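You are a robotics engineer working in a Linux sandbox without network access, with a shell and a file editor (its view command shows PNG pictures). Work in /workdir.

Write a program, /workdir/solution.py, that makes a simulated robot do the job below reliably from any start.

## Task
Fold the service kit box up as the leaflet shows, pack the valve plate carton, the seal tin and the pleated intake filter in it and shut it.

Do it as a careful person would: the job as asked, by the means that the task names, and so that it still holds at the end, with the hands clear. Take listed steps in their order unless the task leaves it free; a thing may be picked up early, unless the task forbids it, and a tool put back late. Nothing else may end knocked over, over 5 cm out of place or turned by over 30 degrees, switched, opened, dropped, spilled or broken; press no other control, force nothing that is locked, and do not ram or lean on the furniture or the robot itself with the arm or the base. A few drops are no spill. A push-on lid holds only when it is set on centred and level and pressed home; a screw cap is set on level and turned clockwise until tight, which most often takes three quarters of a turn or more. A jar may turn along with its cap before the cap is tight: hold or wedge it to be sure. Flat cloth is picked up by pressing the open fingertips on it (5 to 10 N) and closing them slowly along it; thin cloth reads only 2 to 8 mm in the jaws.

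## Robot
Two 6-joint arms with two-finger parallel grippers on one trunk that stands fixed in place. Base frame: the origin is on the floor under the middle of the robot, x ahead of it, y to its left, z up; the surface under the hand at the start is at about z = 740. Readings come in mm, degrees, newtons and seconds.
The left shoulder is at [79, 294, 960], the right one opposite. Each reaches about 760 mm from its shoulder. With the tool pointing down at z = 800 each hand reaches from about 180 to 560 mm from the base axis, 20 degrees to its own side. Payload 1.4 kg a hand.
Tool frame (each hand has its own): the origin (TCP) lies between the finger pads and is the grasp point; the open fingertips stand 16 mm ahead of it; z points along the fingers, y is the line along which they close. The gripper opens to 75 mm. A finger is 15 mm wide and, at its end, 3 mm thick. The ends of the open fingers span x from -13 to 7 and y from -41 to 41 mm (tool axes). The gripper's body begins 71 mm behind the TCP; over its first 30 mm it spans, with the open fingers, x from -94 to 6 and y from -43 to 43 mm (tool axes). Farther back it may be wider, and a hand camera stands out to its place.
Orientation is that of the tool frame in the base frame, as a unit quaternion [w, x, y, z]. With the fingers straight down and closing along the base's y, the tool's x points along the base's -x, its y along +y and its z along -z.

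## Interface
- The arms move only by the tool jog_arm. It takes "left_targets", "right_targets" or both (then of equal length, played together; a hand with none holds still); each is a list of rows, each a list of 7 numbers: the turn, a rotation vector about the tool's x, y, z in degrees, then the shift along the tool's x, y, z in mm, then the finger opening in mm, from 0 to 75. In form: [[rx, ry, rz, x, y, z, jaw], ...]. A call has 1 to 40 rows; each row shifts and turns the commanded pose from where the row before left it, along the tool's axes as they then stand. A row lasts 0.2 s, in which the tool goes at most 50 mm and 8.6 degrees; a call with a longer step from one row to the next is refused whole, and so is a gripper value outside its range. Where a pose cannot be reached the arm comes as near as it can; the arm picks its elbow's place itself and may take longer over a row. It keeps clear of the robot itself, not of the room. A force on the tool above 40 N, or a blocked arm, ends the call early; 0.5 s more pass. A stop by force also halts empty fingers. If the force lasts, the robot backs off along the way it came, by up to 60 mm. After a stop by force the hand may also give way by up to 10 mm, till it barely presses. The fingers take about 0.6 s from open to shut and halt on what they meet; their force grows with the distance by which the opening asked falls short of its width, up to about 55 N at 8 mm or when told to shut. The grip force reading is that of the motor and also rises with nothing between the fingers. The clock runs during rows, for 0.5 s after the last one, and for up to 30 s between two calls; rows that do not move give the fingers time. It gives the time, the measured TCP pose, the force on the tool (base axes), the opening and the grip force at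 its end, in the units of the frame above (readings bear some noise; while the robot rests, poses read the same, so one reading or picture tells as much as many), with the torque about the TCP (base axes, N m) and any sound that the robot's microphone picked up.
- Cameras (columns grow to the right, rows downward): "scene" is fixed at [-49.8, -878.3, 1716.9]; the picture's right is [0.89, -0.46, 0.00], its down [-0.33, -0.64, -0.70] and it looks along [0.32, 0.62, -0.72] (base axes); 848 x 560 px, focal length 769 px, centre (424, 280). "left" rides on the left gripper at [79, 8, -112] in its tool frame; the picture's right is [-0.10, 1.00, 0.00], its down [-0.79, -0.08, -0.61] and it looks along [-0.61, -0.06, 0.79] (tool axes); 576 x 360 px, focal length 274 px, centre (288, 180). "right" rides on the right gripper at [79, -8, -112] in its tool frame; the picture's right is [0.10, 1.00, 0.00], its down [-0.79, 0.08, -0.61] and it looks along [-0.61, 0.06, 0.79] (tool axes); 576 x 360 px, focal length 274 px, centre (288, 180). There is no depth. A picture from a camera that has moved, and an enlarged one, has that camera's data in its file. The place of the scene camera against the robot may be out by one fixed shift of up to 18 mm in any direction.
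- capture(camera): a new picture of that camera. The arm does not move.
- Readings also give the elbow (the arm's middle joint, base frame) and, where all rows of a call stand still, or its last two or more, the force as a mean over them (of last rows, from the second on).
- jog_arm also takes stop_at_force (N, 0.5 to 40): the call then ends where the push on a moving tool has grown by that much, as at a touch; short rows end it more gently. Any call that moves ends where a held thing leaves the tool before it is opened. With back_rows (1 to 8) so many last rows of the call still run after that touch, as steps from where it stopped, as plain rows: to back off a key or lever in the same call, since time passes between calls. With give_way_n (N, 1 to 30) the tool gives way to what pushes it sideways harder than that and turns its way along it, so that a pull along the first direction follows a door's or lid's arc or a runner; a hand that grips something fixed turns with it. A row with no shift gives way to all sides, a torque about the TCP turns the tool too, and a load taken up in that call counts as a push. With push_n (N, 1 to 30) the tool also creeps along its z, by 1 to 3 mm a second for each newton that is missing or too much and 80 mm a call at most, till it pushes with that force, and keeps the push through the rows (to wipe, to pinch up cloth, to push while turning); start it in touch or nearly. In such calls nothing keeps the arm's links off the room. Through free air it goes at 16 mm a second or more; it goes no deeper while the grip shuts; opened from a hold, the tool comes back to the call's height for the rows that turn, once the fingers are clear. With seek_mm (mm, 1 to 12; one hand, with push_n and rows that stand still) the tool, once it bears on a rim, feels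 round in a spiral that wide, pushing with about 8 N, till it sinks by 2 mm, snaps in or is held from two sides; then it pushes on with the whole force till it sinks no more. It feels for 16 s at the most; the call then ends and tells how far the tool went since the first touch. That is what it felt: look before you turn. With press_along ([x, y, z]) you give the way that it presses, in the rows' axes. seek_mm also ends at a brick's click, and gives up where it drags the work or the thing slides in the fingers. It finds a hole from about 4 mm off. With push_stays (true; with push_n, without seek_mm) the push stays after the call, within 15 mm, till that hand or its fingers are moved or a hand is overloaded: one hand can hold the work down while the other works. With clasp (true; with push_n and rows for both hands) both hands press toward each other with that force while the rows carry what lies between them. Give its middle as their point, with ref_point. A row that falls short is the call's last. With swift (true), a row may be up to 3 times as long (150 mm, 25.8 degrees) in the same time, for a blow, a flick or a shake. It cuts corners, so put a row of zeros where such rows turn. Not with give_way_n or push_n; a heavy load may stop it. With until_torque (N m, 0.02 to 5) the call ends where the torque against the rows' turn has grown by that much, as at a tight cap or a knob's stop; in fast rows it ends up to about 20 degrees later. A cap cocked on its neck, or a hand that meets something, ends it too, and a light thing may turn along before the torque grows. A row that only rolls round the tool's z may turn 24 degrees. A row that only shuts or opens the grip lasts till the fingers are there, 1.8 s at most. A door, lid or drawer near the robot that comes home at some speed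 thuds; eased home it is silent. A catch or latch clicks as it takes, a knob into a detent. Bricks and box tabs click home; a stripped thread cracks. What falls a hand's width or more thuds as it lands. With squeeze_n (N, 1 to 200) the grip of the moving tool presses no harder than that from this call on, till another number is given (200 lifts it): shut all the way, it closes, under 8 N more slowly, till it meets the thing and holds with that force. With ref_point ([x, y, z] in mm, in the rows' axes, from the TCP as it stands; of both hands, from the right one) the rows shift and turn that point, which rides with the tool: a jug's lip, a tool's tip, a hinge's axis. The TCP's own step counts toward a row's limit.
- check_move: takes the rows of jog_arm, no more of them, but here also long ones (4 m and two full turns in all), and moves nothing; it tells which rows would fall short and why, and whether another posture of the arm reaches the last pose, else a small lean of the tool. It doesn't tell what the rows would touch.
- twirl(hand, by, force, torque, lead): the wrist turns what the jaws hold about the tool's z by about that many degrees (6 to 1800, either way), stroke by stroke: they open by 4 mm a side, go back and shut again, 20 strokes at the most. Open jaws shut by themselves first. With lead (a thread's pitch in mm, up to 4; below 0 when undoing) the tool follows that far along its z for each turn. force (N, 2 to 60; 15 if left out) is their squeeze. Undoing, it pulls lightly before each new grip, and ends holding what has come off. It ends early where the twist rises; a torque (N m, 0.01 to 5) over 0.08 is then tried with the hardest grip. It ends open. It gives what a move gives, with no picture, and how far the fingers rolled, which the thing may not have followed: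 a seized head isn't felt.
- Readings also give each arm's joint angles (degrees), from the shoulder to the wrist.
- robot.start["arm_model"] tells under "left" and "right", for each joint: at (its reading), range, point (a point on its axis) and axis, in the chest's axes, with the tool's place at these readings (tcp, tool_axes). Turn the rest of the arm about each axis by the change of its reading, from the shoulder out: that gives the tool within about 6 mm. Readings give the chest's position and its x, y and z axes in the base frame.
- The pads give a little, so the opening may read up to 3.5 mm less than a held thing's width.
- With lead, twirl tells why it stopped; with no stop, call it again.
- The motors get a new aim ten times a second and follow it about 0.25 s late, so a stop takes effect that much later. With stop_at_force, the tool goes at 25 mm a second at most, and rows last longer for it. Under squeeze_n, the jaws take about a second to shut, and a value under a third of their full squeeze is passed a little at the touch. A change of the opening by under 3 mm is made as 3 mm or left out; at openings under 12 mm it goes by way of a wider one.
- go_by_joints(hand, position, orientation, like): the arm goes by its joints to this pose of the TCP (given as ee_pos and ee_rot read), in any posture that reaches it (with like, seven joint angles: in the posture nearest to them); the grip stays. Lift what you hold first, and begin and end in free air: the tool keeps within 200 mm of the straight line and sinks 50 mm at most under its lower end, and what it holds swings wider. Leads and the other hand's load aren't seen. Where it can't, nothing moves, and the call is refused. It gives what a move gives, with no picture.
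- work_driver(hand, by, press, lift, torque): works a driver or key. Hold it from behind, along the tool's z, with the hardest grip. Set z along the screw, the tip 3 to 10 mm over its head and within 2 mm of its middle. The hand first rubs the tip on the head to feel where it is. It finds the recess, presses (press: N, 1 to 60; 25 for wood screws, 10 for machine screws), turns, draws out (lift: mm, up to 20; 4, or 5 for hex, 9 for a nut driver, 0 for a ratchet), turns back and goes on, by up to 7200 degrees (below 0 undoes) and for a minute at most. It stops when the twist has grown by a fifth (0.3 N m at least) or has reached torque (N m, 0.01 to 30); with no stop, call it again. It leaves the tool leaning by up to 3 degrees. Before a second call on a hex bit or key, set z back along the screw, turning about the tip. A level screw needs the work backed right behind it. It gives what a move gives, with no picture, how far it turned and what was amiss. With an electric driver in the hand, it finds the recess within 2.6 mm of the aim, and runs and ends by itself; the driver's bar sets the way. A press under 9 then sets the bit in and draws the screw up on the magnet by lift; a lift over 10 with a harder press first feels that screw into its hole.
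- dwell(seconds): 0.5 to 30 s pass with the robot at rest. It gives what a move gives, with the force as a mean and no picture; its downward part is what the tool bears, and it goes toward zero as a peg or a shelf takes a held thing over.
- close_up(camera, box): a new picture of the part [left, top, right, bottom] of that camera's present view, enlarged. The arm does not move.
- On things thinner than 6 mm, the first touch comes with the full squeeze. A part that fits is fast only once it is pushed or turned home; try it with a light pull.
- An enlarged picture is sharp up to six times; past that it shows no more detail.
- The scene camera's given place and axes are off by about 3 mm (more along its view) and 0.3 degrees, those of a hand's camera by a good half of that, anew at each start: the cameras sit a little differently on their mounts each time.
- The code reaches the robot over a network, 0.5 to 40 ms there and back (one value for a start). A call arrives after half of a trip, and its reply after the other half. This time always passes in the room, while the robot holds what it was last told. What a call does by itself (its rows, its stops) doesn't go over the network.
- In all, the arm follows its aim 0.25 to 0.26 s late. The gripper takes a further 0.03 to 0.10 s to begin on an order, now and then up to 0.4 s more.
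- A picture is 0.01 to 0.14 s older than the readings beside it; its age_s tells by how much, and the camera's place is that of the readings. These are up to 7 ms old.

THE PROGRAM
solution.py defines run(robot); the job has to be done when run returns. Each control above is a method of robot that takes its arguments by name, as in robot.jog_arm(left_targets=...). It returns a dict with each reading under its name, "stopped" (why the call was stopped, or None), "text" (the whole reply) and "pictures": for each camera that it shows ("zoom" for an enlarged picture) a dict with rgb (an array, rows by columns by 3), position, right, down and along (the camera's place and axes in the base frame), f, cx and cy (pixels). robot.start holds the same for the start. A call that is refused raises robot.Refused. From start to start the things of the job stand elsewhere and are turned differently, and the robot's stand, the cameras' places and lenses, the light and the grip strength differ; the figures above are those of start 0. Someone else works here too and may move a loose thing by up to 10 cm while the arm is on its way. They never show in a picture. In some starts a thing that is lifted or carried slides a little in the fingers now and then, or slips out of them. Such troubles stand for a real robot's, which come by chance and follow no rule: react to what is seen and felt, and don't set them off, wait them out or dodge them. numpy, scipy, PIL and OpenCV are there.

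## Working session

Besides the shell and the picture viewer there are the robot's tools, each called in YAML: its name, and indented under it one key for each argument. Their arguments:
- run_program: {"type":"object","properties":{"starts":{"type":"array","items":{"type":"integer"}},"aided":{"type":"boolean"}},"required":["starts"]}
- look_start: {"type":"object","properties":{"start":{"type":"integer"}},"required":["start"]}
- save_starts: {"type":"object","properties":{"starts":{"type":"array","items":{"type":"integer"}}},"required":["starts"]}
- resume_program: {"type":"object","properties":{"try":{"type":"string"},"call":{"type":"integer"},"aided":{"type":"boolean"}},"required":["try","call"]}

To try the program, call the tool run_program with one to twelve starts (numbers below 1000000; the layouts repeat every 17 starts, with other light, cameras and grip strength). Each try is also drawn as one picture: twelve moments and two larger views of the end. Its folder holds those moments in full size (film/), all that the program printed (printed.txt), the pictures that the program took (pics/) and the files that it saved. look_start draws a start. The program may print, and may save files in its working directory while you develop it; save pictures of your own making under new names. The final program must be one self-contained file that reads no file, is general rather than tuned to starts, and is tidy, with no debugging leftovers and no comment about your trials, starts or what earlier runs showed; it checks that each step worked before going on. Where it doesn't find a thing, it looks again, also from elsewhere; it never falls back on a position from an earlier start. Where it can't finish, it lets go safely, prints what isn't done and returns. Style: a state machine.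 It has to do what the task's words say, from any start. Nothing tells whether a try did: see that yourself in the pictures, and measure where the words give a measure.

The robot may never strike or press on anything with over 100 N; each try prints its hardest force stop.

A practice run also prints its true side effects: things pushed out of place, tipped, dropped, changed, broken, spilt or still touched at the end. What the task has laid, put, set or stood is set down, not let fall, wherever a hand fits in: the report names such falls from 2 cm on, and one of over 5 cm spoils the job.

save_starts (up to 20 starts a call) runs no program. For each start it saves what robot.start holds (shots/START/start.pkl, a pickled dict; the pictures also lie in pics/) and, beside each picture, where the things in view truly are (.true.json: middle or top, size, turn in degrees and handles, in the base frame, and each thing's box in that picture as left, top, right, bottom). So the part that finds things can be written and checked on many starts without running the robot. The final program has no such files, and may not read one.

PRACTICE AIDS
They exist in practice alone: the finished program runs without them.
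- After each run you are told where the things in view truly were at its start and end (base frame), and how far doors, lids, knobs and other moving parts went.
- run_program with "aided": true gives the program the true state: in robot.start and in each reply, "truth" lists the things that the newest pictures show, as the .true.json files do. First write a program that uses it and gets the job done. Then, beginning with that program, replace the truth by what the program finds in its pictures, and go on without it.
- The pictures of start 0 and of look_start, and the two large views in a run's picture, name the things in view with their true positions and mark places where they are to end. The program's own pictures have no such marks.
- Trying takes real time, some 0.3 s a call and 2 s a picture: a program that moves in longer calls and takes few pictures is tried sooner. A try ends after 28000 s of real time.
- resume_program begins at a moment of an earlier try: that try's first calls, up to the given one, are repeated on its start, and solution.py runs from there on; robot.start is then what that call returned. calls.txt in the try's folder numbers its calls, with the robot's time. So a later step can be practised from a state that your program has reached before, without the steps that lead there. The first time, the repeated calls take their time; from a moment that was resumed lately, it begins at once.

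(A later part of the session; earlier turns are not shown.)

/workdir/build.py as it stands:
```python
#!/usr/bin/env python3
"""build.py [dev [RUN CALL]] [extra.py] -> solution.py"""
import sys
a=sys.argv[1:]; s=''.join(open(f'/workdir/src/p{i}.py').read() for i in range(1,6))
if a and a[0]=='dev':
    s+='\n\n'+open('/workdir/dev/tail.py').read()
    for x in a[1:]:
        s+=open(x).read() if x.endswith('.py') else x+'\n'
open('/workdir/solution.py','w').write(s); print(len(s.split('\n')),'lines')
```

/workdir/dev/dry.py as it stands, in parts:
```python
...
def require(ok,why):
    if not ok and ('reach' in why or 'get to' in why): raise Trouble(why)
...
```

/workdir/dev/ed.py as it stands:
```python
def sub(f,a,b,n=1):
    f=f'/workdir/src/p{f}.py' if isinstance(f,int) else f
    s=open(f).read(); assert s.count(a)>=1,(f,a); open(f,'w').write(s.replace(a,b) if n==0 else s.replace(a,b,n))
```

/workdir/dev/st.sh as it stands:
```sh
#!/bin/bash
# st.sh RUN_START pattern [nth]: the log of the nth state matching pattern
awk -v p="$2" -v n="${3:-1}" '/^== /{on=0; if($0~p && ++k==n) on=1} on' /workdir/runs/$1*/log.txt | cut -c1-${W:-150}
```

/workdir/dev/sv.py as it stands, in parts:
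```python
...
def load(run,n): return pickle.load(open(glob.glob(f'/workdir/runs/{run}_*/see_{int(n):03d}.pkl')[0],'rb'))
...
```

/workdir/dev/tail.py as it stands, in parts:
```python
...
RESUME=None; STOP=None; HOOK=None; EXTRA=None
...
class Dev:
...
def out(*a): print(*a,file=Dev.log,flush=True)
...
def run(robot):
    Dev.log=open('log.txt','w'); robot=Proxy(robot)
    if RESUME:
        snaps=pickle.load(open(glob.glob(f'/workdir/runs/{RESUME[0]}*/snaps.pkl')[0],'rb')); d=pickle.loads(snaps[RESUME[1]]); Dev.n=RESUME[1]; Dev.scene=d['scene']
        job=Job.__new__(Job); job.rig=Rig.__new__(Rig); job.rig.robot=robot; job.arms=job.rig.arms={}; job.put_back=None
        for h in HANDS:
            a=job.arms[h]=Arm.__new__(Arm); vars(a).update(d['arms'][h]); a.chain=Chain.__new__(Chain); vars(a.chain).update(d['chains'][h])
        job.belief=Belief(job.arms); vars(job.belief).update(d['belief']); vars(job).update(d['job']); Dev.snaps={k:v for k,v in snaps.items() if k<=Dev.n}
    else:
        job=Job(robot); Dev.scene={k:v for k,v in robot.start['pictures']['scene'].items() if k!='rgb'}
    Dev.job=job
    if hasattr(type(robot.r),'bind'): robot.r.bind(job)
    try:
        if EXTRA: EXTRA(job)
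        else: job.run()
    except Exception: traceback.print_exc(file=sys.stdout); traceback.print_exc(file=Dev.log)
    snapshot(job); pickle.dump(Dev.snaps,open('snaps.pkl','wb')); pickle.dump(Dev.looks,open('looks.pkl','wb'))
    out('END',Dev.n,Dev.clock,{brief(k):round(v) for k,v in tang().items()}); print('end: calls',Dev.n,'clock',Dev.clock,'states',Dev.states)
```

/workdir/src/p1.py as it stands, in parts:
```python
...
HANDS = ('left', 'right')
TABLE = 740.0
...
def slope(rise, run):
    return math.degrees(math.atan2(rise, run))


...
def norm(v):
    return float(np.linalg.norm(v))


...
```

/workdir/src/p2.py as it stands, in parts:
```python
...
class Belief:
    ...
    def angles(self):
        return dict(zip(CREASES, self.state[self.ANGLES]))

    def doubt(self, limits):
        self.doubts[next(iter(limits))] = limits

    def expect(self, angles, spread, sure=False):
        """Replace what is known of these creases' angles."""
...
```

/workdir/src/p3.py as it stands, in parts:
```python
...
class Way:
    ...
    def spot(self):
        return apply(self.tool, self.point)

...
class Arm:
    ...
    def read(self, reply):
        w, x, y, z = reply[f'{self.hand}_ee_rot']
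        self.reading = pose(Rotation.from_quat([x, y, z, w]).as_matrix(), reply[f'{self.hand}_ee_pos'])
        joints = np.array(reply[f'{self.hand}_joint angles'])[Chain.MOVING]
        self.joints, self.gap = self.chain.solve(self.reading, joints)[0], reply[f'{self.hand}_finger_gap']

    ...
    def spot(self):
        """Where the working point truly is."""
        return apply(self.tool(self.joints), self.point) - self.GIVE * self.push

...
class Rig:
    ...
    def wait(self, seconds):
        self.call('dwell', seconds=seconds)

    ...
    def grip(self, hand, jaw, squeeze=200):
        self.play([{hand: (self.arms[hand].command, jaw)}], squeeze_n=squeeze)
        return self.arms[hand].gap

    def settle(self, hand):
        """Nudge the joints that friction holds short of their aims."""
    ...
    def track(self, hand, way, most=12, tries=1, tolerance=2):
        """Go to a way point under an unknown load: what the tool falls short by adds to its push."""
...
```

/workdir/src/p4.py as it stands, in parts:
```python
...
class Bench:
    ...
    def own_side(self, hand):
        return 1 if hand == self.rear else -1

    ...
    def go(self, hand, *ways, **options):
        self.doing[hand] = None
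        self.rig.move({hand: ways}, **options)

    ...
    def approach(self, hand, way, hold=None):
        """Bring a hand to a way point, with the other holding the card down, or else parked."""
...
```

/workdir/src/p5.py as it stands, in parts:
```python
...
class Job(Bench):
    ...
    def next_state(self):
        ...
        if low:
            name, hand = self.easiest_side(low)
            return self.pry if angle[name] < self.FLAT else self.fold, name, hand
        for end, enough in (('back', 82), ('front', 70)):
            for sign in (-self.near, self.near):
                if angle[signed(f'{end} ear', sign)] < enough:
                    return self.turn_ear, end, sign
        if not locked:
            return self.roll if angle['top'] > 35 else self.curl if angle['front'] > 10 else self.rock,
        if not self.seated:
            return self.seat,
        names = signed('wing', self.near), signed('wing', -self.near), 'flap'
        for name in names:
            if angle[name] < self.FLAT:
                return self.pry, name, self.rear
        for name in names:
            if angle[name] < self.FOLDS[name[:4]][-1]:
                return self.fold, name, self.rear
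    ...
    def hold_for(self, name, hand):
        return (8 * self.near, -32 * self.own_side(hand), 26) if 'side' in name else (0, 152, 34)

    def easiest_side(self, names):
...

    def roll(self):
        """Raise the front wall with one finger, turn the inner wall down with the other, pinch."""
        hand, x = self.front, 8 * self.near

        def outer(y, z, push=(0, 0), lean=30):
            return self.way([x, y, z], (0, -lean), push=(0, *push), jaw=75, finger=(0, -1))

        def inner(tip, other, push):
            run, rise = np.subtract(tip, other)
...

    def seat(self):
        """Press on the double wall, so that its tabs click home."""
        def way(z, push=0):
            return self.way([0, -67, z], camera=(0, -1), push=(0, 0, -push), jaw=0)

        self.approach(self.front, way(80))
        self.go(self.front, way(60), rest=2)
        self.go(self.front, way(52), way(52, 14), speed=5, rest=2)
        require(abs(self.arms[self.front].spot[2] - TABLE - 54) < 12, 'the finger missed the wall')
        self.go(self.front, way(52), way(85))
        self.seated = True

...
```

```bash
cd /workdir && cat src/p2.py
```

```text
# ---------------------------------------------------------------- pictures

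def ramp(value, zero, one):
    return np.clip((value - zero) / (one - zero), 0, 1)


def sample(image, pixels):
    grid = np.asarray(pixels, 'f4').reshape(len(pixels), -1, 2)
    return cv2.remap(image, grid[..., 0], grid[..., 1], cv2.INTER_LINEAR).reshape(pixels.shape[:-1])


class Picture:
    """A hand camera's picture, taken with open jaws and sorted by colour."""

    # the open gripper as the left camera sees it
    GRIPPER = np.array([(214, 151), (97, 270), (155, 359), (449, 359), (507, 278), (468, 226),
                        (360, 139), (358, 160), (373, 268), (300, 274), (290, 305), (224, 310),
                        (222, 175)])
    # the outline of one open finger's end in the tool frame
    FINGER = np.array([(-12.5, 37.5, 8.5), (-4, 37.5, 16.8), (5.6, 37.5, 15.6), (5.5, 40.5, 16.1),
                       (5.5, 45, -8.8)])
    SHIFTS = np.dstack(np.meshgrid(*[np.arange(-12, 12.1, 0.25)] * 2)).reshape(-1, 2)

    def __init__(self, hand, data):
        self.hand, self.focal = hand, data['f']
        self.centre = np.array([data['cx'], data['cy']]) - 0.5
        self.read = pose_from_axes([data[k] for k in ('right', 'down', 'along')], data['position'])
        self.camera = self.read
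        self.shape = data['rgb'].shape[:2]
        gripper = self.GRIPPER if hand == 'left' else self.GRIPPER * [-1, 1] + [575, 0]
        hidden = cv2.fillPoly(np.zeros(self.shape, 'u1'), [gripper.astype('i4')], 1)
        self.open = (1 - cv2.dilate(hidden, np.ones((19, 19)))).astype('f4')

        rgb = cv2.GaussianBlur(data['rgb'].astype('f4'), (0, 0), 0.8)
        grey = rgb[320:350, 220:360].mean((0, 1))  # the gripper's body gives the white balance
        r, g, b = (rgb * (grey.mean() / grey).astype('f4')).transpose(2, 0, 1)
        total = r + g + b + 15
        self.light, self.green = g, g - r
        self.mat = ramp((g - r) / total, 0.02, 0.09) * ramp((g - b) / total, -0.01, 0.02)
        self.card = ramp((r - g) / total, 0.02, 0.045) * ramp((r - b) / total, 0.06, 0.1)
        self.amber = ramp((g - b) / total, 0.08, 0.13) * (r > g)
        dark = ramp(total / (3 * grey.mean() + 15), 1.7, 1.4) * ramp(abs(g - r) / total, 0.05, 0.03)
        self.cues = {'carton': ramp((b - r) / total, 0.18, 0.26) * ramp((b - g) / total, 0.04, 0.1),
                     'tin': ramp((r - g) / total, 0.17, 0.24) * ramp((g - b) / total, 0.08, 0.04),
                     'filter': dark * self.open}

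    def project(self, points):
        """Pixels of points in the camera's frame."""
        return points[..., :2] / np.maximum(points[..., 2:], 5) * self.focal + self.centre

    def finger_match(self, corners, side):
        """For each shift, how well a finger's outline (camera frame) lies on a dark to light edge."""
        points, directions = along_outline(self.project(corners), 1.5)
        normals = side * directions[:, 1::-1] * [1, -1]
        pixels = points[:, :2] + self.SHIFTS[:, None]
        step = sample(self.light, pixels + normals) - sample(self.light, pixels - normals)
        return np.clip(step, -20, 20).mean(1)

    def on_plane(self, pixel, z):
        ray = self.camera[:3, :3] @ [*((pixel - self.centre) / self.focal), 1]
        return (self.camera[:3, 3] + ray * (z - self.camera[2, 3]) / min(ray[2], -1e-3))[:2]

    def from_above(self, image, grid):
        """An image's values at the grid's points on the table."""
        return sample(image, self.project(apply(inverse(self.camera), grid)))

    def paint(self, mask, points, hull=False):
        """Fill a polygon that is given in the camera's frame, as far as it is before the lens."""
        if points[:, 2].min() < 20:
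            kept = []
            for a, b in zip(points, np.roll(points, -1, 0)):
                if a[2] >= 20:
                    kept.append(a)
                if (a[2] >= 20) != (b[2] >= 20):
                    kept.append(a + (b - a) * (20 - a[2]) / (b[2] - a[2]))
            points = np.array(kept)
        if len(points):
            pixels = np.round(self.project(points) * 16).astype('i4')
            cv2.fillPoly(mask, [cv2.convexHull(pixels) if hull else pixels], 255, shift=4)
        return mask

    def silhouette(self, view, angles, names=PANELS):
        """The mask of these panels; view takes the box's frame to the camera's."""
        frames, mask = panel_frames(angles), np.zeros(self.shape, 'u1')
        for name in names:
            for z in (0, CARD / 2, CARD):
                self.paint(mask, apply(view @ frames[name], at_height(PANELS[name][3], z)))
        return mask

    def outline(self, view, angles):
        """Points on the box's silhouette: their panels, places on them, pixels and normals."""
        frames, mask, found = panel_frames(angles), self.silhouette(view, angles), []
        for index, (name, (points, directions)) in enumerate(EDGES.items()):
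            frame = view @ frames[name]
            low, high, ahead = (self.project(apply(frame, points + step))
                                for step in (0, [0, 0, CARD], directions))
            across = (ahead - low)[:, ::-1] * [1, -1]
            across /= np.linalg.norm(across, axis=1, keepdims=True) + 1e-9
            for normals in (across, -across):
                upper = ((high - low) * normals).sum(1, keepdims=True) > 0
                pixels = np.where(upper, high, low)
                inside, near, far = (sample(mask, pixels + k * normals) for k in (-1.5, 2, 4))
                keep = (inside > 128) & (near < 60) & (far < 60) & (apply(frame, points)[:, 2] > 20)
                keep &= ((pixels > 4) & (pixels < np.array(self.shape[::-1]) - 5)).all(1)
                places = points + upper * [0, 0, CARD]
                found.append((np.full(keep.sum(), index), places[keep], pixels[keep], normals[keep]))
        return [np.concatenate(column) for column in zip(*found)]

    def edges_near(self, pixels, normals, reach):
        """How far along each normal the card gives way to the mat, and where it does at all."""
        steps = np.arange(-reach - 7, reach + 5.0)
        line = pixels[:, None] + steps[:, None] * normals[:, None]
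        mat, card = (np.c_[np.zeros(len(line)), np.cumsum(sample(image, line), 1)]
                     for image in (self.mat, self.card))
        i = np.arange(7, len(steps) - 3)
        score = (mat[:, i + 4] - 2 * mat[:, i] + mat[:, i - 4]) / 4
        score *= ramp(card[:, i] - card[:, i - 7], 0, 2.5)
        best = (score - 0.25 * abs(steps[i] - 0.5) / reach).argmax(1)
        fine = steps[i][best, None] - 0.5 + np.arange(-3, 3.1, 0.5)
        green = sample(self.green, pixels[:, None] + fine[..., None] * normals[:, None])
        weight = np.maximum(np.diff(green, axis=1), 0) ** 2 + 1e-9
        offsets = (weight * (fine[:, 1:] - 0.25)).sum(1) / weight.sum(1)
        return offsets, score[np.arange(len(line)), best] > 0.5

    def agreement(self, view, angles):
        """For each panel, how many outline points the picture bears out and how many it refutes."""
        panels, _, pixels, normals = self.outline(view, angles)
        right = wrong = np.zeros(0, bool)
        if len(panels):
            offsets, found = self.edges_near(pixels, normals, 4)
            right = found & (abs(offsets) < 2)
            wrong = ~right & ((sample(self.mat, pixels - 3 * normals) > 0.6)
                              | (sample(self.card, pixels + 3 * normals) > 0.6))
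        return [np.bincount(panels[which], minlength=len(PANELS)) for which in (right, wrong)]

    def best_angles(self, view, angles, doubt):
        """The angles in doubt, near the expected ones, that cover most card and least mat."""
        own = carried_by(next(iter(doubt)))
        others = self.silhouette(view, angles, [name for name in PANELS if name not in own])
        gain = (self.card - self.mat) * (cv2.dilate(others, np.ones((5, 5))) == 0)
        step = (3, 6, 15)[len(doubt) - 1]
        tried = itertools.product(*[range(low, high + 1, step) for low, high in doubt.values()])
        tried = np.array([[angles[name] for name in doubt], *tried], float)
        masks = (self.silhouette(view, {**angles, **dict(zip(doubt, row))}, own) for row in tried)
        scores = np.array([cv2.mean(gain, mask)[0] * cv2.countNonZero(mask) for mask in masks])
        fitting = tried[scores > scores.max() - max(40, 0.04 * abs(scores.max()))]
        return dict(zip(doubt, min(fitting, key=lambda row: norm(row - tried[0]))))

    def box_guesses(self, around, angles, shift, swing):
        """The best few places (x, y, yaw) for the box within shift and swing of a place."""
        cell, half = 5, 68
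        steps = np.arange(-half - shift // cell, half + shift // cell + 1) * cell
        grid = np.dstack([*np.meshgrid(around[0] + steps, around[1] + steps),
                          np.full((len(steps),) * 2, TABLE)])
        evidence = self.from_above(self.card - self.mat, grid)
        eye, frames, guesses = self.camera[:3, 3], panel_frames(angles), []
        for yaw in around[2] + np.arange(-swing, swing + 1, 4):
            shadow = np.zeros((2 * half + 1,) * 2, 'f4')
            for name, panel in PANELS.items():
                points = apply(on_table(*around[:2], yaw) @ frames[name], at_height(panel[3], 1))
                stretch = (eye[2] - TABLE) / np.maximum(eye[2] - points[:, 2:], 30)
                cast = (eye + (points - eye) * stretch)[:, :2] - around[:2]
                cv2.fillPoly(shadow, [np.round(cast / cell + half).astype('i4')], 1)
            _, score, _, best = cv2.minMaxLoc(cv2.matchTemplate(evidence, shadow, cv2.TM_CCORR))
            guesses.append((score, *(around[:2] + steps[half + np.array(best)]), yaw))
        chosen = []
        for _, *place in sorted(guesses, reverse=True):
            if len(chosen) < 4 and all(abs(wrap(place[2] - other[2])) > 12 for other in chosen):
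                chosen.append(np.array(place))
        return chosen

    def item_mask(self, name, place, grow=0, whole=True):
        """An item's silhouette at (x, y, yaw), or that of its top."""
        outline, height, _ = ITEMS[name]
        outline = np.array(outline) * (1 + grow / norm(outline[0]))
        points = np.vstack([at_height(outline, z) for z in (height * (not whole), height)])
        points = apply(inverse(self.camera) @ on_table(*place), points)
        return self.paint(np.zeros(self.shape, 'u1'), points, hull=True) > 0

    def blobs(self, name):
        """Where on the table there are patches of an item's colour of about the right size."""
        cue = cv2.morphologyEx((self.cues[name] > 0.5).astype('u1'), cv2.MORPH_CLOSE, np.ones((5, 5)))
        _, _, stats, middles = cv2.connectedComponentsWithStats(cue)
        for area, middle in zip(stats[1:, cv2.CC_STAT_AREA], middles[1:]):
            spot = self.on_plane(middle, TABLE + ITEMS[name][1])
            if area > 20 and 130 < spot[0] < 720 and abs(spot[1]) < 660:
                if 0.05 < area / (self.item_mask(name, [*spot, 0]).sum() + 1) < 1.8:
                    yield spot

    def sightings(self, name):
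        """The places (x, y, yaw) where an item shows, each with its size in pixels."""
        cue, found = self.cues[name], []
        ground = np.minimum(self.mat + self.card * (1 - cue), 1)
        thing = (1 - 2 * ground) * self.open
        # the wall of the tin mirrors the mat, and that of the filter is the colour of card
        whole = name == 'carton'
        moves = np.vstack([np.zeros(3), np.eye(3), -np.eye(3)])

        def score(place):
            return thing[self.item_mask(name, place, whole=whole)].sum()

        for spot in self.blobs(name):
            place = max((np.array([*spot, yaw]) for yaw in range(0, 180, 15 if whole else 180)), key=score)
            for step in (8, 8, 8, 4, 4, 4, 2, 2, 2, 1, 1, 1):
                place = max(place + step * moves * [1, 1, whole], key=score)
            inside = self.item_mask(name, place, whole=whole)
            ring = self.item_mask(name, place, 12) & ~self.item_mask(name, place, 4)
            middle = self.project(apply(inverse(self.camera) @ on_table(*place), [0, 0, 10]))
            size, margin = inside.sum(), min(*middle, *(self.shape[::-1] - middle))
            if not size or margin < 0.3 * math.sqrt(size) or self.open[inside].mean() < 0.75:
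                continue
            alone = (ground * self.open)[ring].sum() > 0.6 * self.open[ring].sum()
            pleats = name != 'filter' or self.amber[self.item_mask(name, place)].mean() > 0.02
            if alone and pleats and thing[inside].mean() > 0.25 and cue[inside].mean() > 0.1:
                found.append((place, size))
        return sorted(found, key=lambda sighting: -sighting[1])


def true_mount(mount, pictures):
    """Correct the camera's place on the hand by where its pictures show the fingertips."""
    equations, shifts = [], []
    for side in (1, -1):
        corners = apply(inverse(mount), Picture.FINGER * [1, side, 1])
        match = sum(picture.finger_match(corners, side) for picture in pictures)
        x, y, z = corners.mean(0)
        equations += list(np.array([[1, 0, -x / z], [0, 1, -y / z]]) * pictures[0].focal / z)
        shifts += list(Picture.SHIFTS[match.argmax()])
    return mount @ pose(np.eye(3), -np.linalg.lstsq(equations, shifts, rcond=None)[0])


class Belief:
    """A Kalman filter over the box's place, its crease angles and the joints' reading errors.

    The state has 12 numbers for each arm (fixed errors, then those that change with the posture),
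    the box's x, y and yaw, and the angles.
    """

    FIXED = np.array([1.5, 2.5, 3, 3.5, 2, 4])
    CHANGING = np.array([0.25, 0.3, 0.4, 0.6, 0.3, 0.6])
    PLACE, ANGLES = slice(24, 27), slice(27, None)

    def __init__(self, arms):
        self.arms, self.found, self.calibrated = arms, False, set()
        self.doubts = {}  # by the first crease of a chain: the limits of angles that may be far off
        spread = np.r_[self.FIXED, self.CHANGING, self.FIXED, self.CHANGING, 300, 300, 90,
                       np.full(len(CREASES), 0.3)]
        self.state, self.covariance = np.zeros(len(spread)), np.diag(spread ** 2)
        self.state[self.PLACE] = 400, 0, 0

    @property
    def place(self):
        return self.state[self.PLACE].copy()

    @property
    def box(self):
        return on_table(*self.place)

    @property
    def angles(self):
        return dict(zip(CREASES, self.state[self.ANGLES]))

    def doubt(self, limits):
        self.doubts[next(iter(limits))] = limits

    def expect(self, angles, spread, sure=False):
        """Replace what is known of these creases' angles."""
        for name, angle in angles.items():
            if sure:
                self.doubts.pop(name, None)
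            i = self.ANGLES.start + CREASES.index(name)
            self.covariance[i] = self.covariance[:, i] = 0
            self.state[i], self.covariance[i, i] = angle, spread ** 2

    def disturb(self, shift, swing, place=None):
        """The box may have moved by about this much, from where it was or from a new place."""
        self.covariance[self.PLACE, self.PLACE] += np.diag([shift, shift, swing]) ** 2
        if place is not None:
            self.state[self.PLACE] = *place[:2], self.place[2] + wrap(place[2] - self.place[2])

    def errors(self, hand, state):
        return state[12 * HANDS.index(hand):][:12].reshape(2, 6).sum(0)

    def camera(self, picture, state):
        arm = self.arms[picture.hand]
        return arm.chain.forward(picture.joints + self.errors(picture.hand, state)) @ arm.lens

    def view(self, picture, state):
        view = inverse(self.camera(picture, state)) @ on_table(*state[self.PLACE])
        return view, dict(zip(CREASES, state[self.ANGLES]))

    def advance(self, picture):
        """Let what may have changed since the last picture grow less certain."""
        arm = self.arms[picture.hand]
        picture.joints = arm.chain.solve(picture.read @ inverse(arm.mount), arm.joints)[0]
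        moved, arm.last_seen = picture.joints - arm.last_seen, picture.joints
        kept = np.exp(-abs(moved) / 25 - norm(moved) / 60)
        i = np.arange(6) + 6 + 12 * HANDS.index(picture.hand)
        self.state[i] *= kept
        self.covariance[i] *= kept[:, None]
        self.covariance[:, i] *= kept
        self.covariance[i, i] += (1 - kept ** 2) * self.CHANGING ** 2
        creep = np.where(self.state[self.ANGLES] > 5, 1.5, 0.4)
        self.covariance[self.ANGLES, self.ANGLES] += np.diag(creep ** 2)
        self.disturb(1, 0.3)

    def residuals(self, picture, state, panels, places, targets, normals):
        """How far the outline points are from their edges, and how that goes with the state."""
        view, angles = self.view(picture, state)
        frames = np.array([view @ frame for frame in panel_frames(angles).values()])
        points = np.einsum('nij,nj->ni', frames[panels, :3], at_height(places, 1))
        pull = np.c_[normals, -(normals * points[:, :2]).sum(1) / points[:, 2]]
        pull *= picture.focal / points[:, 2:]
        jacobian = np.zeros((len(points), len(state)))
        first, back = 12 * HANDS.index(picture.hand), inverse(view)
        for i in [*range(first, first + 6), 24, 25, 26]:
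            nudged = self.view(picture, state + 0.01 * np.eye(len(state))[i])[0] @ back
            jacobian[:, i] = ((apply(nudged, points) - points) * pull).sum(1) / 0.01
        jacobian[:, first + 6:first + 12] = jacobian[:, first:first + 6]
        for i, name in enumerate(CREASES):
            _, point, axis, _ = PANELS[name]
            lever = points - apply(frames[i + 1], [*point, CARD / 2])
            motion = np.cross(frames[i + 1, :3, :2] @ np.radians(axis), lever)
            jacobian[:, self.ANGLES.start + i] = (motion * pull).sum(1) * MOVES_WITH[panels, i]
        return ((picture.project(points) - targets) * normals).sum(1), jacobian

    def fit(self, picture, state, reaches):
        """Draw the model's outline onto the picture's edges, from this state on."""
        prior = information = np.linalg.inv(self.covariance)
        for reach in (*reaches, 6, 4, 3):
            panels, places, pixels, normals = picture.outline(*self.view(picture, state))
            if len(panels) < 10:
                break
            offsets, found = picture.edges_near(pixels, normals, reach)
            edges = [a[found] for a in (panels, places, pixels + offsets[:, None] * normals, normals)]
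            scale = max(0.6, reach / 5)
            for _ in range(3):
                misses, jacobian = self.residuals(picture, state, *edges)
                weighted = jacobian.T / (1 + (misses / scale) ** 2) / (3 * scale) ** 2
                information = weighted @ jacobian + prior
                pull = weighted @ misses + prior @ (state - self.state)
                state = state - np.linalg.solve(information, pull)
        right, wrong = picture.agreement(*self.view(picture, state))
        return Fit(state, np.linalg.inv(information), right, wrong)

    def refit(self, picture, fit):
        """Search the angles in doubt and fit again."""
        for doubt in self.doubts.values():
            state = fit.state.copy()
            self.expect(picture.best_angles(*self.view(picture, state), doubt), 6)
            for i in (self.ANGLES.start + CREASES.index(name) for name in doubt):
                state[i] = self.state[i]
            fit = self.fit(picture, state, (10,))
        return fit

    def update(self, picture):
        """Take in a picture. Returns whether the box was recognised."""
        self.advance(picture)
        picture.camera = self.camera(picture, self.state)
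        before, best = (self.state.copy(), self.covariance.copy()), None
        for start in self.starting_points(picture):
            fit = self.refit(picture, self.fit(picture, *start))
            self.state = before[0].copy()
            if not best or fit.merit > best.merit + 10:
                best = fit
            if best.sure and self.found:
                break
        if not best.sure or not self.found and best.right.sum() < 80:
            self.state, self.covariance = before
            return False
        self.state, self.covariance, self.found = best.state, best.covariance, True
        right = dict(zip(PANELS, best.right))
        self.doubts = {first: doubt for first, doubt in self.doubts.items()
                       if sum(right[name] for name in carried_by(first)) < 8}
        self.calibrated.add(picture.hand)
        self.arms[picture.hand].errors = self.errors(picture.hand, self.state)
        picture.camera = self.camera(picture, self.state)
        return True

    def starting_points(self, picture):
        """States to fit from: the expected one, then those with the box where a search finds it."""
        if self.found:
            yield self.state.copy(), (10,)
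            yield self.state.copy(), (30, 18, 10)
        window = (140, 32) if self.found else (300, 180)
        guesses = picture.box_guesses(self.place, self.angles, *window)
        if picture.hand in self.calibrated:
            self.disturb(60, 20)
        for guess in guesses:
            state = self.state.copy()
            state[self.PLACE] = guess
            yield state, (30, 18, 10)


class Fit:
    """A state fitted to a picture, with the outline points for and against it by panel."""

    def __init__(self, state, covariance, right, wrong):
        self.state, self.covariance, self.right, self.wrong = state, covariance, right, wrong
        self.merit = right.sum() - 2 * wrong.sum()
        self.sure = right.sum() >= 25 and wrong.sum() < 0.15 * right.sum()
```

```bash
cd /workdir && W=170 dev/st.sh 076_start11 roll; W=170 dev/st.sh 076_start11 seat; for s in 5 13; do echo "--- $s"; W=170 dev/st.sh 077_start$s roll | sed -n 10,28p; done; ls runs/077_start6 runs/077_start6/film; cat dev/dry.py | head -70
```

```text
== 227 t=384 roll
 228 park:949 l[-83,358,170] e[0,0,-0] g75 | front=13 box=376,26,742,2
 229 roll:1483 r[-10,-140,75] e[-2,2,5] g74 |
 230 hold:986 l[-25,11,74] e[0,-3,-1] g0 |
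  look 231 l 129/0 box6,-1,-0 front=14(13) top=59(62)
 232 hold:987 l[-27,12,13] e[-2,-2,-1] g0 |
 233 hold:988 l[-28,11,4] e[-3,-3,1] f[0,-1,-6] g0 |
 234 hold:989 l[-28,13,3] e[-3,-1,-0] f[0,-3,-20] g0 |
 235 roll:1483 r[-11,-141,72] e[-3,1,2] g74 |
  look 236 r 259/1 box6,-1,-0
 237 roll:1486 r[-6,-136,7] e[2,0,3] g74 |
 241 roll:1489 r[-8,-108,22] e[0,1,0] f[0,3,2] g75 | front=31
 242 roll:1492 r[-8,-102,30] e[0,-4,-0] f[0,3,2] g75 | front=41
 243 roll:1492 r[-8,-90,38] e[0,-2,3] f[0,4,2] g75 | front=59
 244 roll:1492 r[-8,-78,42] e[0,4,5] f[0,5,1] g75 | front=78 top=59 side+=73 side-=75 fe+=89 fe-=87
 245 roll:1493 r[-8,-76,42] e[0,3,4] f[0,6,-1] g75 | front=82 fe+=94 fe-=92
 246 roll:1493 r[-8,-74,43] e[0,5,5] f[0,7,-2] g75 | front=84 top=56 fe+=97 fe-=95
 247 roll:1493 r[-8,-73,42] e[0,6,4] f[0,8,-4] g75 |
 248 roll:1494 r[-8,-37,42] e[0,6,17] f[0,0,-5] g35 | front=91 top=69 inner=43 side+=92 side-=92 fe+=107 fe-=106
 249 roll:1497 r[-5,-59,5] e[3,2,-2] f[0,0,-7] g27 | front=89 top=98 inner=60 fe+=90 fe-=90
 250 roll:1498 r[-5,-60,6] e[3,3,-1] g27 |
 251 roll:1499 grip r[-5,-61,6] e[3,2,-1] g22 | top=87 inner=76 side+=89 side-=89
 252 roll:1500 grip r[-6,-67,6] e[2,-4,-1] g9 | top=71 inner=110
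 253 roll:1501 r[-4,-69,6] e[4,0,-2] g9 |
 254 roll:1503 grip r[-5,-71,6] e[3,-2,-2] g36 | top=80 inner=99
  TEXT 255 heard: click, click
 255 roll:1504 r[-4,-71,88] e[4,-2,-2] g36 |
== 255 t=424 seat
 256 park:949 l[-82,355,168] e[1,-3,-2] g75 |
 257 seat:1515 r[1,-69,79] e[1,-2,-1] g0 |
  look 258 r 162/0 box5,0,-0 top=90(80) inner=90(98)
 259 seat:1516 r[2,-69,61] e[2,-2,1] g0 |
 260 seat:1517 r[0,-69,51] e[0,-2,-1] f[0,0,-14] g0 | top=85 inner=94
 261 seat:1519 r[3,-67,87] e[3,0,2] g0 |
--- 5
  look 205 l 253/0 box5,-15,-2
 206 roll:1490 l[7,-137,4] e[-1,-1,-0] g75 |
 207 roll:1493 l[7,-108,22] e[-1,1,0] f[0,3,2] g75 | front=32
 208 roll:1496 l[7,-103,28] e[-1,-5,-2] f[0,3,2] g75 | front=41
 209 roll:1496 l[8,-89,37] e[0,-1,2] f[0,4,2] g75 | front=61
 210 roll:1496 l[8,-79,41] e[0,3,4] f[0,5,2] g75 | front=77 top=58 side+=74 fe+=87 fe-=89
 211 roll:1497 l[8,-76,42] e[0,3,4] f[0,5,1] g75 | front=82 top=56 fe+=92 fe-=94
 212 roll:1497 l[8,-75,42] e[0,4,4] f[0,6,-1] g75 | front=83 fe+=95 fe-=97
 213 roll:1497 l[8,-74,42] e[0,5,4] f[0,7,-2] g75 |
 214 roll:1498 l[6,-37,52] e[-2,6,27] f[0,0,-5] g33 | front=91 top=80 inner=10 side+=88 side-=88 fe+=115 fe-=115
 215 roll:1501 l[6,-57,50] e[-2,4,43] f[0,0,-7] g28 | top=84 fe+=111 fe-=112
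 216 roll:1502 l[5,-57,50] e[-3,6,43] g27 lag[0,4,3,-6,2,-1] |
 217 roll:1503 grip l[5,-67,51] e[-3,-4,44] g0 lag[0,5,2,-7,1,0] | top=90 inner=3 fe+=92 fe-=94
 218 roll:1504 grip l[5,-67,51] e[-3,-4,44] g0 lag[0,5,2,-7,1,0] |
 219 roll:1505 l[5,-68,52] e[-3,1,44] g0 lag[0,4,2,-6,1,-0] |
 220 roll:1507 grip l[2,-63,39] e[-6,6,31] g36 | top=99 inner=19 side+=91 side-=91
 221 roll:1508 l[5,-70,87] e[-3,-1,-3] g36 | front=52 top=63 inner=7 side+=77 side-=74 fe+=80 fe-=80
TROUBLE 221 the tabs are not in their slots
 222 withdraw:1143 l[7,-72,88] e[-1,-3,-2] g48 |
--- 13
  look 256 r 246/0 box0,7,1
 257 roll:1490 r[-10,-137,3] e[-2,-1,-1] g75 |
 261 roll:1493 r[-7,-107,24] e[1,2,2] f[0,3,2] g75 | front=32
 262 roll:1496 r[-7,-103,29] e[1,-5,-1] f[0,3,2] g75 | front=39
 263 roll:1496 r[-8,-91,37] e[0,-3,2] f[0,4,1] g75 | front=58
 264 roll:1496 r[-7,-78,42] e[1,4,5] f[0,6,0] g75 | front=78 top=57 side+=72 side-=74 fe+=89 fe-=88
 265 roll:1497 r[-8,-74,42] e[0,5,4] f[0,6,-1] g75 | front=83 top=55 fe+=96 fe-=94
 266 roll:1497 r[-8,-73,42] e[0,6,4] f[0,7,-3] g75 | front=85 fe+=99 fe-=97
 267 roll:1497 r[-8,-72,42] e[0,7,4] f[0,8,-5] g75 | fe+=101 fe-=99
 268 roll:1498 r[-9,-40,45] e[-1,3,20] f[0,0,-5] g52 | front=76 top=88 inner=21 side+=91 side-=91
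 269 roll:1501 r[-9,-62,42] e[-1,-1,35] f[0,0,-7] g46 | front=74 top=18 inner=103 side+=88 side-=88 fe+=88 fe-=88
 270 roll:1502 r[-8,-63,43] e[0,0,36] g45 lag[0,3,3,-6,0,-0] |
 271 roll:1503 grip r[-8,-63,43] e[0,0,36] g46 lag[0,4,3,-6,0,-0] |
 272 roll:1504 grip r[-8,-63,43] e[0,0,36] g45 lag[0,4,2,-6,0,-0] |
 273 roll:1505 r[-7,-64,43] e[1,5,35] g45 lag[0,2,2,-6,1,-0] |
 274 roll:1507 grip r[-7,-64,43] e[1,5,35] g45 lag[0,2,2,-6,1,-0] |
 275 roll:1508 r[-7,-63,57] e[1,6,-33] g45 lag[-1,-5,-2,6,1,-0] | front=71 top=13 back=4 box=380,8,747,1
TROUBLE 275 the tabs are not in their slots
 276 park:951 l[-75,366,173] e[3,0,3] g75 | front=68 top=10 inner=105 side+=86 side-=86 box=378,1,772,1
runs/077_start6:
calls.txt
film
film.png
log.txt
looks.pkl
pics
printed.txt
snaps.pkl
solution.py

runs/077_start6/film:
00_0s.png
01_25s.png
02_49s.png
03_74s.png
04_102s.png
05_136s.png
06_180s.png
07_228s.png
08_287s.png
09_357s.png
10_449s.png
11_543s.png
# dry run of solution.py (dev build) on ideal kinematics: dry.py START [dx dy]
import sys,os,json,pickle
os.makedirs('/tmp/dry',exist_ok=True); os.chdir('/tmp/dry')
exec(open('/workdir/solution.py').read())
class Fake:
    Refused=KeyError
    def __init__(s,st):
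        s.start=pickle.load(open(f'/workdir/shots/{st}/start.pkl','rb')); s.t=0; s.warn={}
        s.start['truth']=[t for f in glob.glob(f'/workdir/shots/{st}/pics/*.true.json') for t in json.load(open(f))['things']]
    def bind(s,job): s.g=job; s.T={h:a.command.copy() for h,a in job.arms.items()}; s.q={h:a.joints.copy() for h,a in job.arms.items()}; s.jaw={h:a.jaw for h,a in job.arms.items()}
    def reply(s):
        r={'text':'','stopped':None,'clock':s.t,'pictures':{}}
        for h in HANDS:
            a=s.g.arms[h]; w=a.wanted; T=a.chain.forward(w); x,y,z,k=Rotation.from_matrix(T[:3,:3]).as_quat(); q=np.zeros(7); q[Chain.MOVING]=w
            r.update({h+'_ee_pos':T[:3,3],h+'_ee_rot':[k,x,y,z],h+'_joint angles':q,h+'_finger_gap':s.jaw[h] or 55})
        return r
    def jog_arm(s,left_targets=None,right_targets=None,**kw):
        R={h:r for h,r in zip(HANDS,(left_targets,right_targets)) if r}; worst={}
        for i in range(len(next(iter(R.values())))):
            for h,rows in R.items():
                r=rows[i]; assert norm(r[:3])<8.6 and norm(r[3:6])<50; s.T[h]=s.T[h]@pose(turn(r[:3]),r[3:6]); s.jaw[h]=r[6]; k=s.g.arms[h].chain; s.q[h],e=k.solve(s.T[h],s.q[h])
                m=np.minimum(s.q[h]-k.low,k.high-s.q[h])
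                if m.min()<3: worst[h[0]+f' J{m.argmin()+1}']=1
                if s.q[h][2]<30: worst[h[0]+' J3']=min(round(s.q[h][2]),worst.get(h[0]+' J3',99))
                x,y,z=apply(s.T[h],Arm.BULK[:,:3]).T; c=np.linalg.norm(np.maximum([x-158,abs(y)-436,abs(z-848)-23],0),axis=0)-Arm.BULK[:,3]
                if c.min()<10: worst[h[0]+' plate']=min(round(c.min()),worst.get(h[0]+' plate',99))
            d=min(norm(apply(s.T['left'],[-43.6,0,-a])-apply(s.T['right'],[-43.6,0,-b])) for a in (170,240) for b in (170,240))
            if d<165: worst['guard']=min(round(d),worst.get('guard',999))
            s.t+=.2
        s.t+=.5
        if worst:
            out('   !!',worst)
            for k,v in worst.items(): key=(LAST[0],k); s.warn[key]=min(v,s.warn.get(key,999))
        return s.reply()
    def dwell(s,seconds): s.t+=seconds; return s.reply()
    def capture(s,camera): r=s.reply(); r['pictures'][camera]=s.start['pictures'][camera]; return r
    def close_up(s,**k): return s.reply()
LAST=['']
def require(ok,why):
    if not ok and ('reach' in why or 'get to' in why): raise Trouble(why)
def upd(s,p):
    p.joints=s.arms[p.hand].joints
    if not s.found: t=Dev.truth['service kit box']; s.state[s.PLACE]=*np.add(t['centre'][:2],OFF),t['yaw']; s.found=True
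    return True
def sight(s,name):
    t=Dev.truth.get(LONG[name],dict(centre=[350,300],yaw=0)); return [(Dev.job.items.get(name,np.array([*t['centre'][:2],t['yaw']])),100)]
def nx(s,real=Job.next_state):
    st=real(s); LAST[0]=st and ' '.join(map(str,[st[0].__name__,*st[1:]])); s.bare[8:55,:]=s.bare[55:115,:]=True; SEQ.append(LAST[0]); return st
Belief.update=upd; Picture.sightings=sight; true_mount=lambda m,p:m; Job.next_state=nx; Arm.GIVE=0; Arm.learn_friction=lambda s,b:None
OFF=[float(x) for x in sys.argv[2:4]] or [0,0]
for st in sys.argv[1].split(','):
    Dev.n=0; Dev.truth={}; Dev.shown={}; Dev.states=0; SEQ=[]; f=Fake(st); print('==',st,end=' '); run(f)
    print('  ',[x for x in SEQ if x and re.match('move|drag|pry side',x)]); print('  ',' ; '.join(f'{a}: {b} {v}' for (a,b),v in f.warn.items()))
```

```bash
cd /workdir && cp -r src bak/src_077 && python - <<'E'
exec(open('dev/ed.py').read())
s=open('src/p5.py').read()
a=s.index("    def roll(self):"); b=s.index("    def seat(self):")
new='''    def raise_front(self):
        """Get a fingertip under the front wall and push it upright, so that it stays half way."""
        hand = self.front

        def way(y, z, push=(0, 0), lean=30):
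            return self.way([8 * self.near, y, z], (0, -lean), push=(0, *push), jaw=75, finger=(0, -1))

        self.approach(hand, way(-142, 70), self.hold_for('front', hand))
        if self.belief.angles['top'] + self.belief.angles['inner'] <= 35:
            return
        self.go(hand, way(-136, 4), speed=15, rest=2)
        self.rig.settle(hand)
        self.belief.doubt({'front': (0, 60)})
        self.go(hand, way(-123, 4), way(-121, 5, (2, 1)), way(-117, 12, (3, 2)),
                way(-109, 22, (3, 2)), speed=5)
        for y, z, lean in ((-98, 30, 32), (-88, 35, 36), (-82, 37, 40), (-79, 38, 42)):
            self.rig.track(hand, way(y, z, lean=lean))
        self.rig.wait(1)
        self.belief.expect({'front': 43}, 5)
        self.go(hand, way(-90, 38, lean=42), way(-125, 50, lean=42), speed=12)

    def roll(self):
        """One fingertip turns the inner wall down over the ears, the other backs the front wall."""
        hand, arm = self.front, self.arms[self.front]

        def way(tip, other, push=(0, 0)):
            run, rise = np.subtract(tip, other)
            return self.way([8 * self.near, *tip], (0, -slope(rise, run)), push=(0, *push),
                            jaw=math.hypot(run, rise), finger=(0, 1))

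        def middle(y, z, jaw, push=0):
            return self.way([8 * self.near, y, z], push=(0, 0, -push), jaw=jaw)

        self.approach(hand, way((-105, 112), (-165, 67)), self.hold_for('front', hand))
        if self.belief.angles['front'] <= 30:
            return
        self.go(hand, way((-118, 100), (-157, 61)), way((-112, 70), (-151, 31)), speed=15, rest=2)
        self.rig.settle(hand)
        self.belief.doubt({'front': (30, 90), 'top': (30, 90), 'inner': (0, 90)})
        self.go(hand, way((-95, 70), (-134, 31), (1, 0)), way((-66, 71), (-105, 32), (2, -0.5)), speed=6)
        self.go(hand, way((-44, 69), (-84, 38), (3, -2)), speed=6)
        self.go(hand, way((-37, 60), (-78, 39), (3, -4)), speed=5)
        for push in range(7, 23, 3):
            self.go(hand, way((-35, 50), (-75, 36), (2, -push)), speed=5, rest=1, squeeze_n=20)
            if arm.spot[2] < TABLE + 38:
                break
        self.go(hand, way((-40, 32), (-75, 28), (1, -8)), speed=5)
        self.go(hand, way((-46, 24), (-75, 24), (0, -6)), speed=5)
        self.go(hand, middle(-61, 23, 27, 5), middle(-61, 7, 27, 7), speed=4, rest=1)
        require(arm.spot[2] < TABLE + 18, 'the inner wall does not go down')
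        self.go(hand, middle(-63, 7, 27))
        self.rig.grip(hand, 0, 30)
        self.rig.grip(hand, 0)
        self.go(hand, middle(-69, 8, 0), rest=2)
        require(5 < arm.gap < 12, 'the tabs are not in their slots')
        self.rig.grip(hand, 36)
        self.go(hand, middle(-69, 90, 36))
        walls = 'front', 'top', 'inner', 'side+', 'side-', 'front ear+', 'front ear-'
        self.belief.expect(dict.fromkeys(walls, 90), 2, sure=True)
        self.seated = False

'''
open('src/p5.py','w').write(s[:a]+new+s[b:])
sub(5,'''            return self.roll if angle['top'] > 35 else self.curl if angle['front'] > 10 else self.rock,
''','''            if angle['front'] > 30:
                return self.roll,
            if angle['top'] + angle['inner'] > 35:
                return self.raise_front,
            return self.curl if angle['front'] > 10 else self.rock,
''')
sub(5,'''        return (8 * self.near, -32 * self.own_side(hand), 26) if 'side' in name else (0, 152, 34)
''','''        if 'side' in name:
            return 8 * self.near, -32 * self.own_side(hand), 26
        return (25 * self.near, 14, 24) if name == 'front' else (0, 152, 34)
''')
sub('dev/tail.py',"""        snaps=pickle.load(open(glob.glob(f'/workdir/runs/{RESUME[0]}*/snaps.pkl')[0],'rb')); d=pickle.loads(snaps[RESUME[1]]); Dev.n=RESUME[1]; Dev.scene=d['scene']
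""","""        best=None
        for f in sorted(f for r in RESUME.split(',') for f in glob.glob(f'/workdir/runs/{r}*/snaps.pkl')):
            S=pickle.load(open(f,'rb'))
            for k,v in S.items():
                A=pickle.loads(v)['arms']; e=sum(norm(A[h]['reading'][:3,3]-robot.start[h+'_ee_pos']) for h in HANDS)
                if not best or e<best[0]-1e-6: best=e,f,S,k
        snaps=best[2]; Dev.n=best[3]; d=pickle.loads(snaps[Dev.n]); Dev.scene=d['scene']; out('RESUME',best[1],Dev.n,round(best[0],2))
""")
E
python build.py dev && python dev/dry.py 6,11
```

```text
1754 lines
== 6 end: calls 445 clock 655.9000000000099 states 28
   ['move_aside filter', 'pry side- right', 'drag side- right', 'pry side+ right']
   roll: guard 163 ; seat: guard 159 ; fold wing+ right: r plate 8 ; shut: r J4 1
== 11 end: calls 461 clock 692.9000000000162 states 29
   ['move_aside tin', 'move_aside filter', 'pry side+ right', 'drag side+ right', 'pry side- left']
   roll: guard 163 ; seat: guard 159 ; fold wing- left: l plate 8 ; shut: l J4 1
```

```bash
cd /workdir && python build.py dev "RESUME='077'" "STOP=lambda j,name: name.startswith('pry') or Dev.states>3" "Job.recover=lambda s: (out('TROUBLE',Dev.n,sys.exc_info()[1]), setattr(Dev,'states',9))"
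```

```text
1757 lines
```

resume_program:
  try: "077_start5"
  call: 196
  aided: true

```text
start 5: the program ran to its end; ended at 408 s after 36 calls; force stops 0; side effects: none; picture: runs/078_start5/film.png
truly, at the start (base frame, mm): service kit box middle [403.0, 43.0, 741.0], turned 177.0 degrees; valve plate carton middle [317.0, -491.0, 749.0], turned -99.0 degrees; service kit box inside top [403.0, 41.0, 743.0], turned 177.0 degrees; seal tin middle [386.0, 296.0, 750.0], turned 155.0 degrees; pleated intake filter middle [474.0, 399.0, 751.0], turned 150.0 degrees; service kit box right back ear middle [288.0, -46.0, 741.0], turned to 0.0 degrees (shut 90.0, open 0.0); service kit box right lid wing middle [293.0, -140.0, 741.0], turned to 0.0 degrees (shut 90.0, open 0.0); service kit box back wall middle [398.0, -53.0, 741.0], turned to -0.0 degrees (shut 90.0, open 0.0); service kit box lid middle [393.0, -143.0, 741.0], turned to -0.0 degrees (shut 90.0, open 0.0); service kit box right front ear middle [298.0, 147.0, 741.0], turned to -0.0 degrees (shut 90.0, open 0.0); service kit box inner wall middle [411.0, 193.0, 741.0], turned to 0.0 degrees (shut 90.0, open 0.0); service kit box wall top middle [410.0, 166.0, 741.0], turned to -0.0 degrees (shut 90.0, open 0.0); service kit box right side middle [293.0, 49.0, 741.0], turned to 0.0 degrees (shut 90.0, open 0.0); service kit box front wall middle [408.0, 139.0, 741.0], turned to -0.0 degrees (shut 90.0, open 0.0); service kit box lid flap middle [388.0, -229.0, 741.0], turned to 0.0 degrees (shut 90.0, open 0.0); service kit box left lid wing middle [493.0, -151.0, 741.0], turned to 0.0 degrees (shut 90.0, open 0.0)
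truly, at the end (base frame, mm): service kit box middle [384.0, -8.0, 741.0], turned -178.0 degrees; valve plate carton middle [317.0, -491.0, 749.0], turned -99.0 degrees; service kit box inside top [384.0, -10.0, 743.0], turned -178.0 degrees; seal tin middle [386.0, 296.0, 750.0], turned 155.0 degrees; pleated intake filter middle [474.0, 399.0, 751.0], turned 150.0 degrees; service kit box lid flap middle [394.0, -280.0, 742.0], turned to -0.0 degrees (shut 90.0, open 0.0); service kit box right lid wing middle [291.0, -201.0, 742.0], turned to 0.2 degrees (shut 90.0, open 0.0); service kit box lid middle [391.0, -194.0, 742.0], turned to -0.1 degrees (shut 90.0, open 0.0); service kit box left lid wing middle [491.0, -193.0, 742.0], turned to 0.2 degrees (shut 90.0, open 0.0); service kit box right back ear middle [321.0, -79.0, 771.0], turned to 89.4 degrees (shut 90.0, open 0.0); service kit box back wall middle [388.0, -104.0, 742.0], turned to 0.1 degrees (shut 90.0, open 0.0); service kit box wall top middle [381.0, 91.0, 783.0], turned to 61.8 degrees (shut 90.0, open 0.0); service kit box inner wall middle [381.0, 80.0, 807.0], turned to 1.3 degrees (shut 90.0, open 0.0); service kit box left back ear middle [454.0, -74.0, 772.0], turned to 89.4 degrees (shut 90.0, open 0.0); service kit box right front ear middle [318.0, 63.0, 772.0], turned to 79.2 degrees (shut 90.0, open 0.0); service kit box front wall middle [381.0, 78.0, 761.0], turned to 52.4 degrees (shut 90.0, open 0.0)
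truly, parts that move: service kit box right back ear turns from 90 (shut) to 0 (open) degrees: 0 at the start, -1.3 to 154.6 on the way, 89.4 at the end; service kit box right lid wing turns from 90 (shut) to 0 (open) degrees: 0 at the start, 0 to 0.2 on the way, 0.2 at the end; service kit box back wall turns from 90 (shut) to 0 (open) degrees: -0 at the start, -1.3 to 0.8 on the way, 0.1 at the end; service kit box lid turns from 90 (shut) to 0 (open) degrees: -0 at the start, -0.2 to 1 on the way, -0.1 at the end; service kit box right front ear turns from 90 (shut) to 0 (open) degrees: -0 at the start, -1.3 to 137.5 on the way, 79.2 at the end; service kit box inner wall turns from 90 (shut) to 0 (open) degrees: 0 at the start, 0 to 12.5 on the way, 1.3 at the end; service kit box wall top turns from 90 (shut) to 0 (open) degrees: -0 at the start, -0 to 108.9 on the way, 61.8 at the end; service kit box right side turns from 90 (shut) to 0 (open) degrees: 0 at the start, 0 to 134.9 on the way, 76.6 at the end
roll failed: the inner wall does not go down
end: calls 232 clock 408.3 states 10
```

```bash
cd /workdir; cat runs/078*/log.txt | cut -c1-170
```

```text
RESUME /workdir/runs/077_start5/snaps.pkl 196 0.53
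== 196 t=350 raise_front
 197 park:951 r[98,357,172] e[-2,1,2] g75 | front=13 top=61 side+=76 side-=74 fe+=79 fe-=78 be+=90 be-=90 box=384,-8,741,182 carton=317,-491,749,0 tin=386,296,750,0 filte
 198 raise_front:1485 l[11,-142,70] e[3,0,0] g75 |
 199 hold:988 r[23,14,75] e[-2,0,-0] g0 |
  look 200 r 127/0 box5,-15,-2
 201 hold:989 r[25,14,15] e[0,0,1] g0 |
 202 hold:990 r[26,14,4] e[1,0,1] f[0,-1,-6] g0 |
 203 hold:991 r[27,14,1] e[2,0,-2] f[0,-3,-20] g0 |
 204 raise_front:1485 l[11,-141,68] e[2,1,-2] g75 |
  look 205 l 242/0 box5,-15,-2
 206 raise_front:1488 l[9,-136,4] e[1,0,-0] g75 |
 207 raise_front:1491 l[7,-107,22] e[-1,2,0] f[0,3,2] g75 | front=32
 208 raise_front:1494 l[7,-103,28] e[-1,-5,-2] f[0,3,2] g75 | front=40
 209 raise_front:1494 l[8,-89,37] e[0,-1,2] f[0,4,3] g75 | front=61
 210 raise_front:1494 l[8,-78,41] e[0,4,4] f[0,5,2] g75 | front=78 top=58 side+=74 fe+=88 fe-=90
 211 raise_front:1494 l[8,-75,42] e[0,4,4] f[0,5,1] g75 | front=83 top=56 fe+=94 fe-=96
 212 raise_front:1495 wait |
 213 raise_front:1497 l[6,-123,48] e[-2,2,-2] g75 | front=42 fe+=79 fe-=79
== 213 t=378 roll
 214 roll:1511 l[11,-105,109] e[3,0,-3] g75 |
  look 215 l 136/0 box5,-15,-2 front=41(42)
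 216 roll:1514 l[8,-113,70] e[0,-1,-0] g55 |
 218 roll:1517 l[10,-65,72] e[2,1,1] f[0,2,-0] g55 | front=64 top=70 side-=72
 219 roll:1518 l[10,-40,69] e[2,4,-0] f[0,3,-2] g52 | front=81 inner=2 fe+=102 fe-=104
 220 roll:1519 l[9,-31,61] e[1,6,1] f[0,3,-4] g46 | front=91 side+=79 side-=78 fe+=117 fe-=120
 221 roll:1521 l[9,-31,57] e[1,4,7] f[0,2,-7] g43 | front=94 inner=6 side+=81 side-=80 fe+=122 fe-=125
 222 roll:1521 l[9,-31,56] e[1,4,6] f[0,2,-10] g43 |
 223 roll:1521 l[9,-32,55] e[1,3,5] f[0,2,-13] g43 | inner=8
 224 roll:1521 l[9,-32,54] e[1,3,4] f[0,2,-16] g43 | side-=82
 225 roll:1521 l[9,-33,53] e[1,2,3] f[0,2,-19] g43 | top=73 side+=84 fe-=127
 226 roll:1521 l[9,-33,51] e[1,2,1] f[0,2,-22] g43 | inner=10 fe+=124
 227 roll:1524 l[9,-34,52] e[1,6,20] f[0,1,-8] g40 | top=75 side-=85
 228 roll:1525 l[9,-37,52] e[1,9,28] f[0,0,-6] g37 | front=92 top=77 side+=86
 229 roll:1526 l[8,-53,52] e[0,8,45] f[0,0,-7] g28 | top=82 inner=4
TROUBLE 229 the inner wall does not go down
== 229 t=398 roll
 230 withdraw:1147 l[8,-51,52] e[0,10,45] g40 lag[0,6,3,-6,3,0] | front=89 top=86 fe+=121 fe-=122
 231 park:951 l[100,-406,174] e[0,-3,4] g75 | front=52 top=62 inner=1 side+=77 side-=73 fe+=79 fe-=79
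 232 park:951 r[97,357,175] e[-2,1,5] g75 |
END 232 408.3 {'front': 52, 'top': 62, 'inner': 1, 'back': 0, 'lid': 0, 'flap': 0, 'side+': 77, 'side-': 73, 'fe+': 79, 'fe-': 79, 'be+': 89, 'be-': 89, 'wing+': 0, 'wing
```

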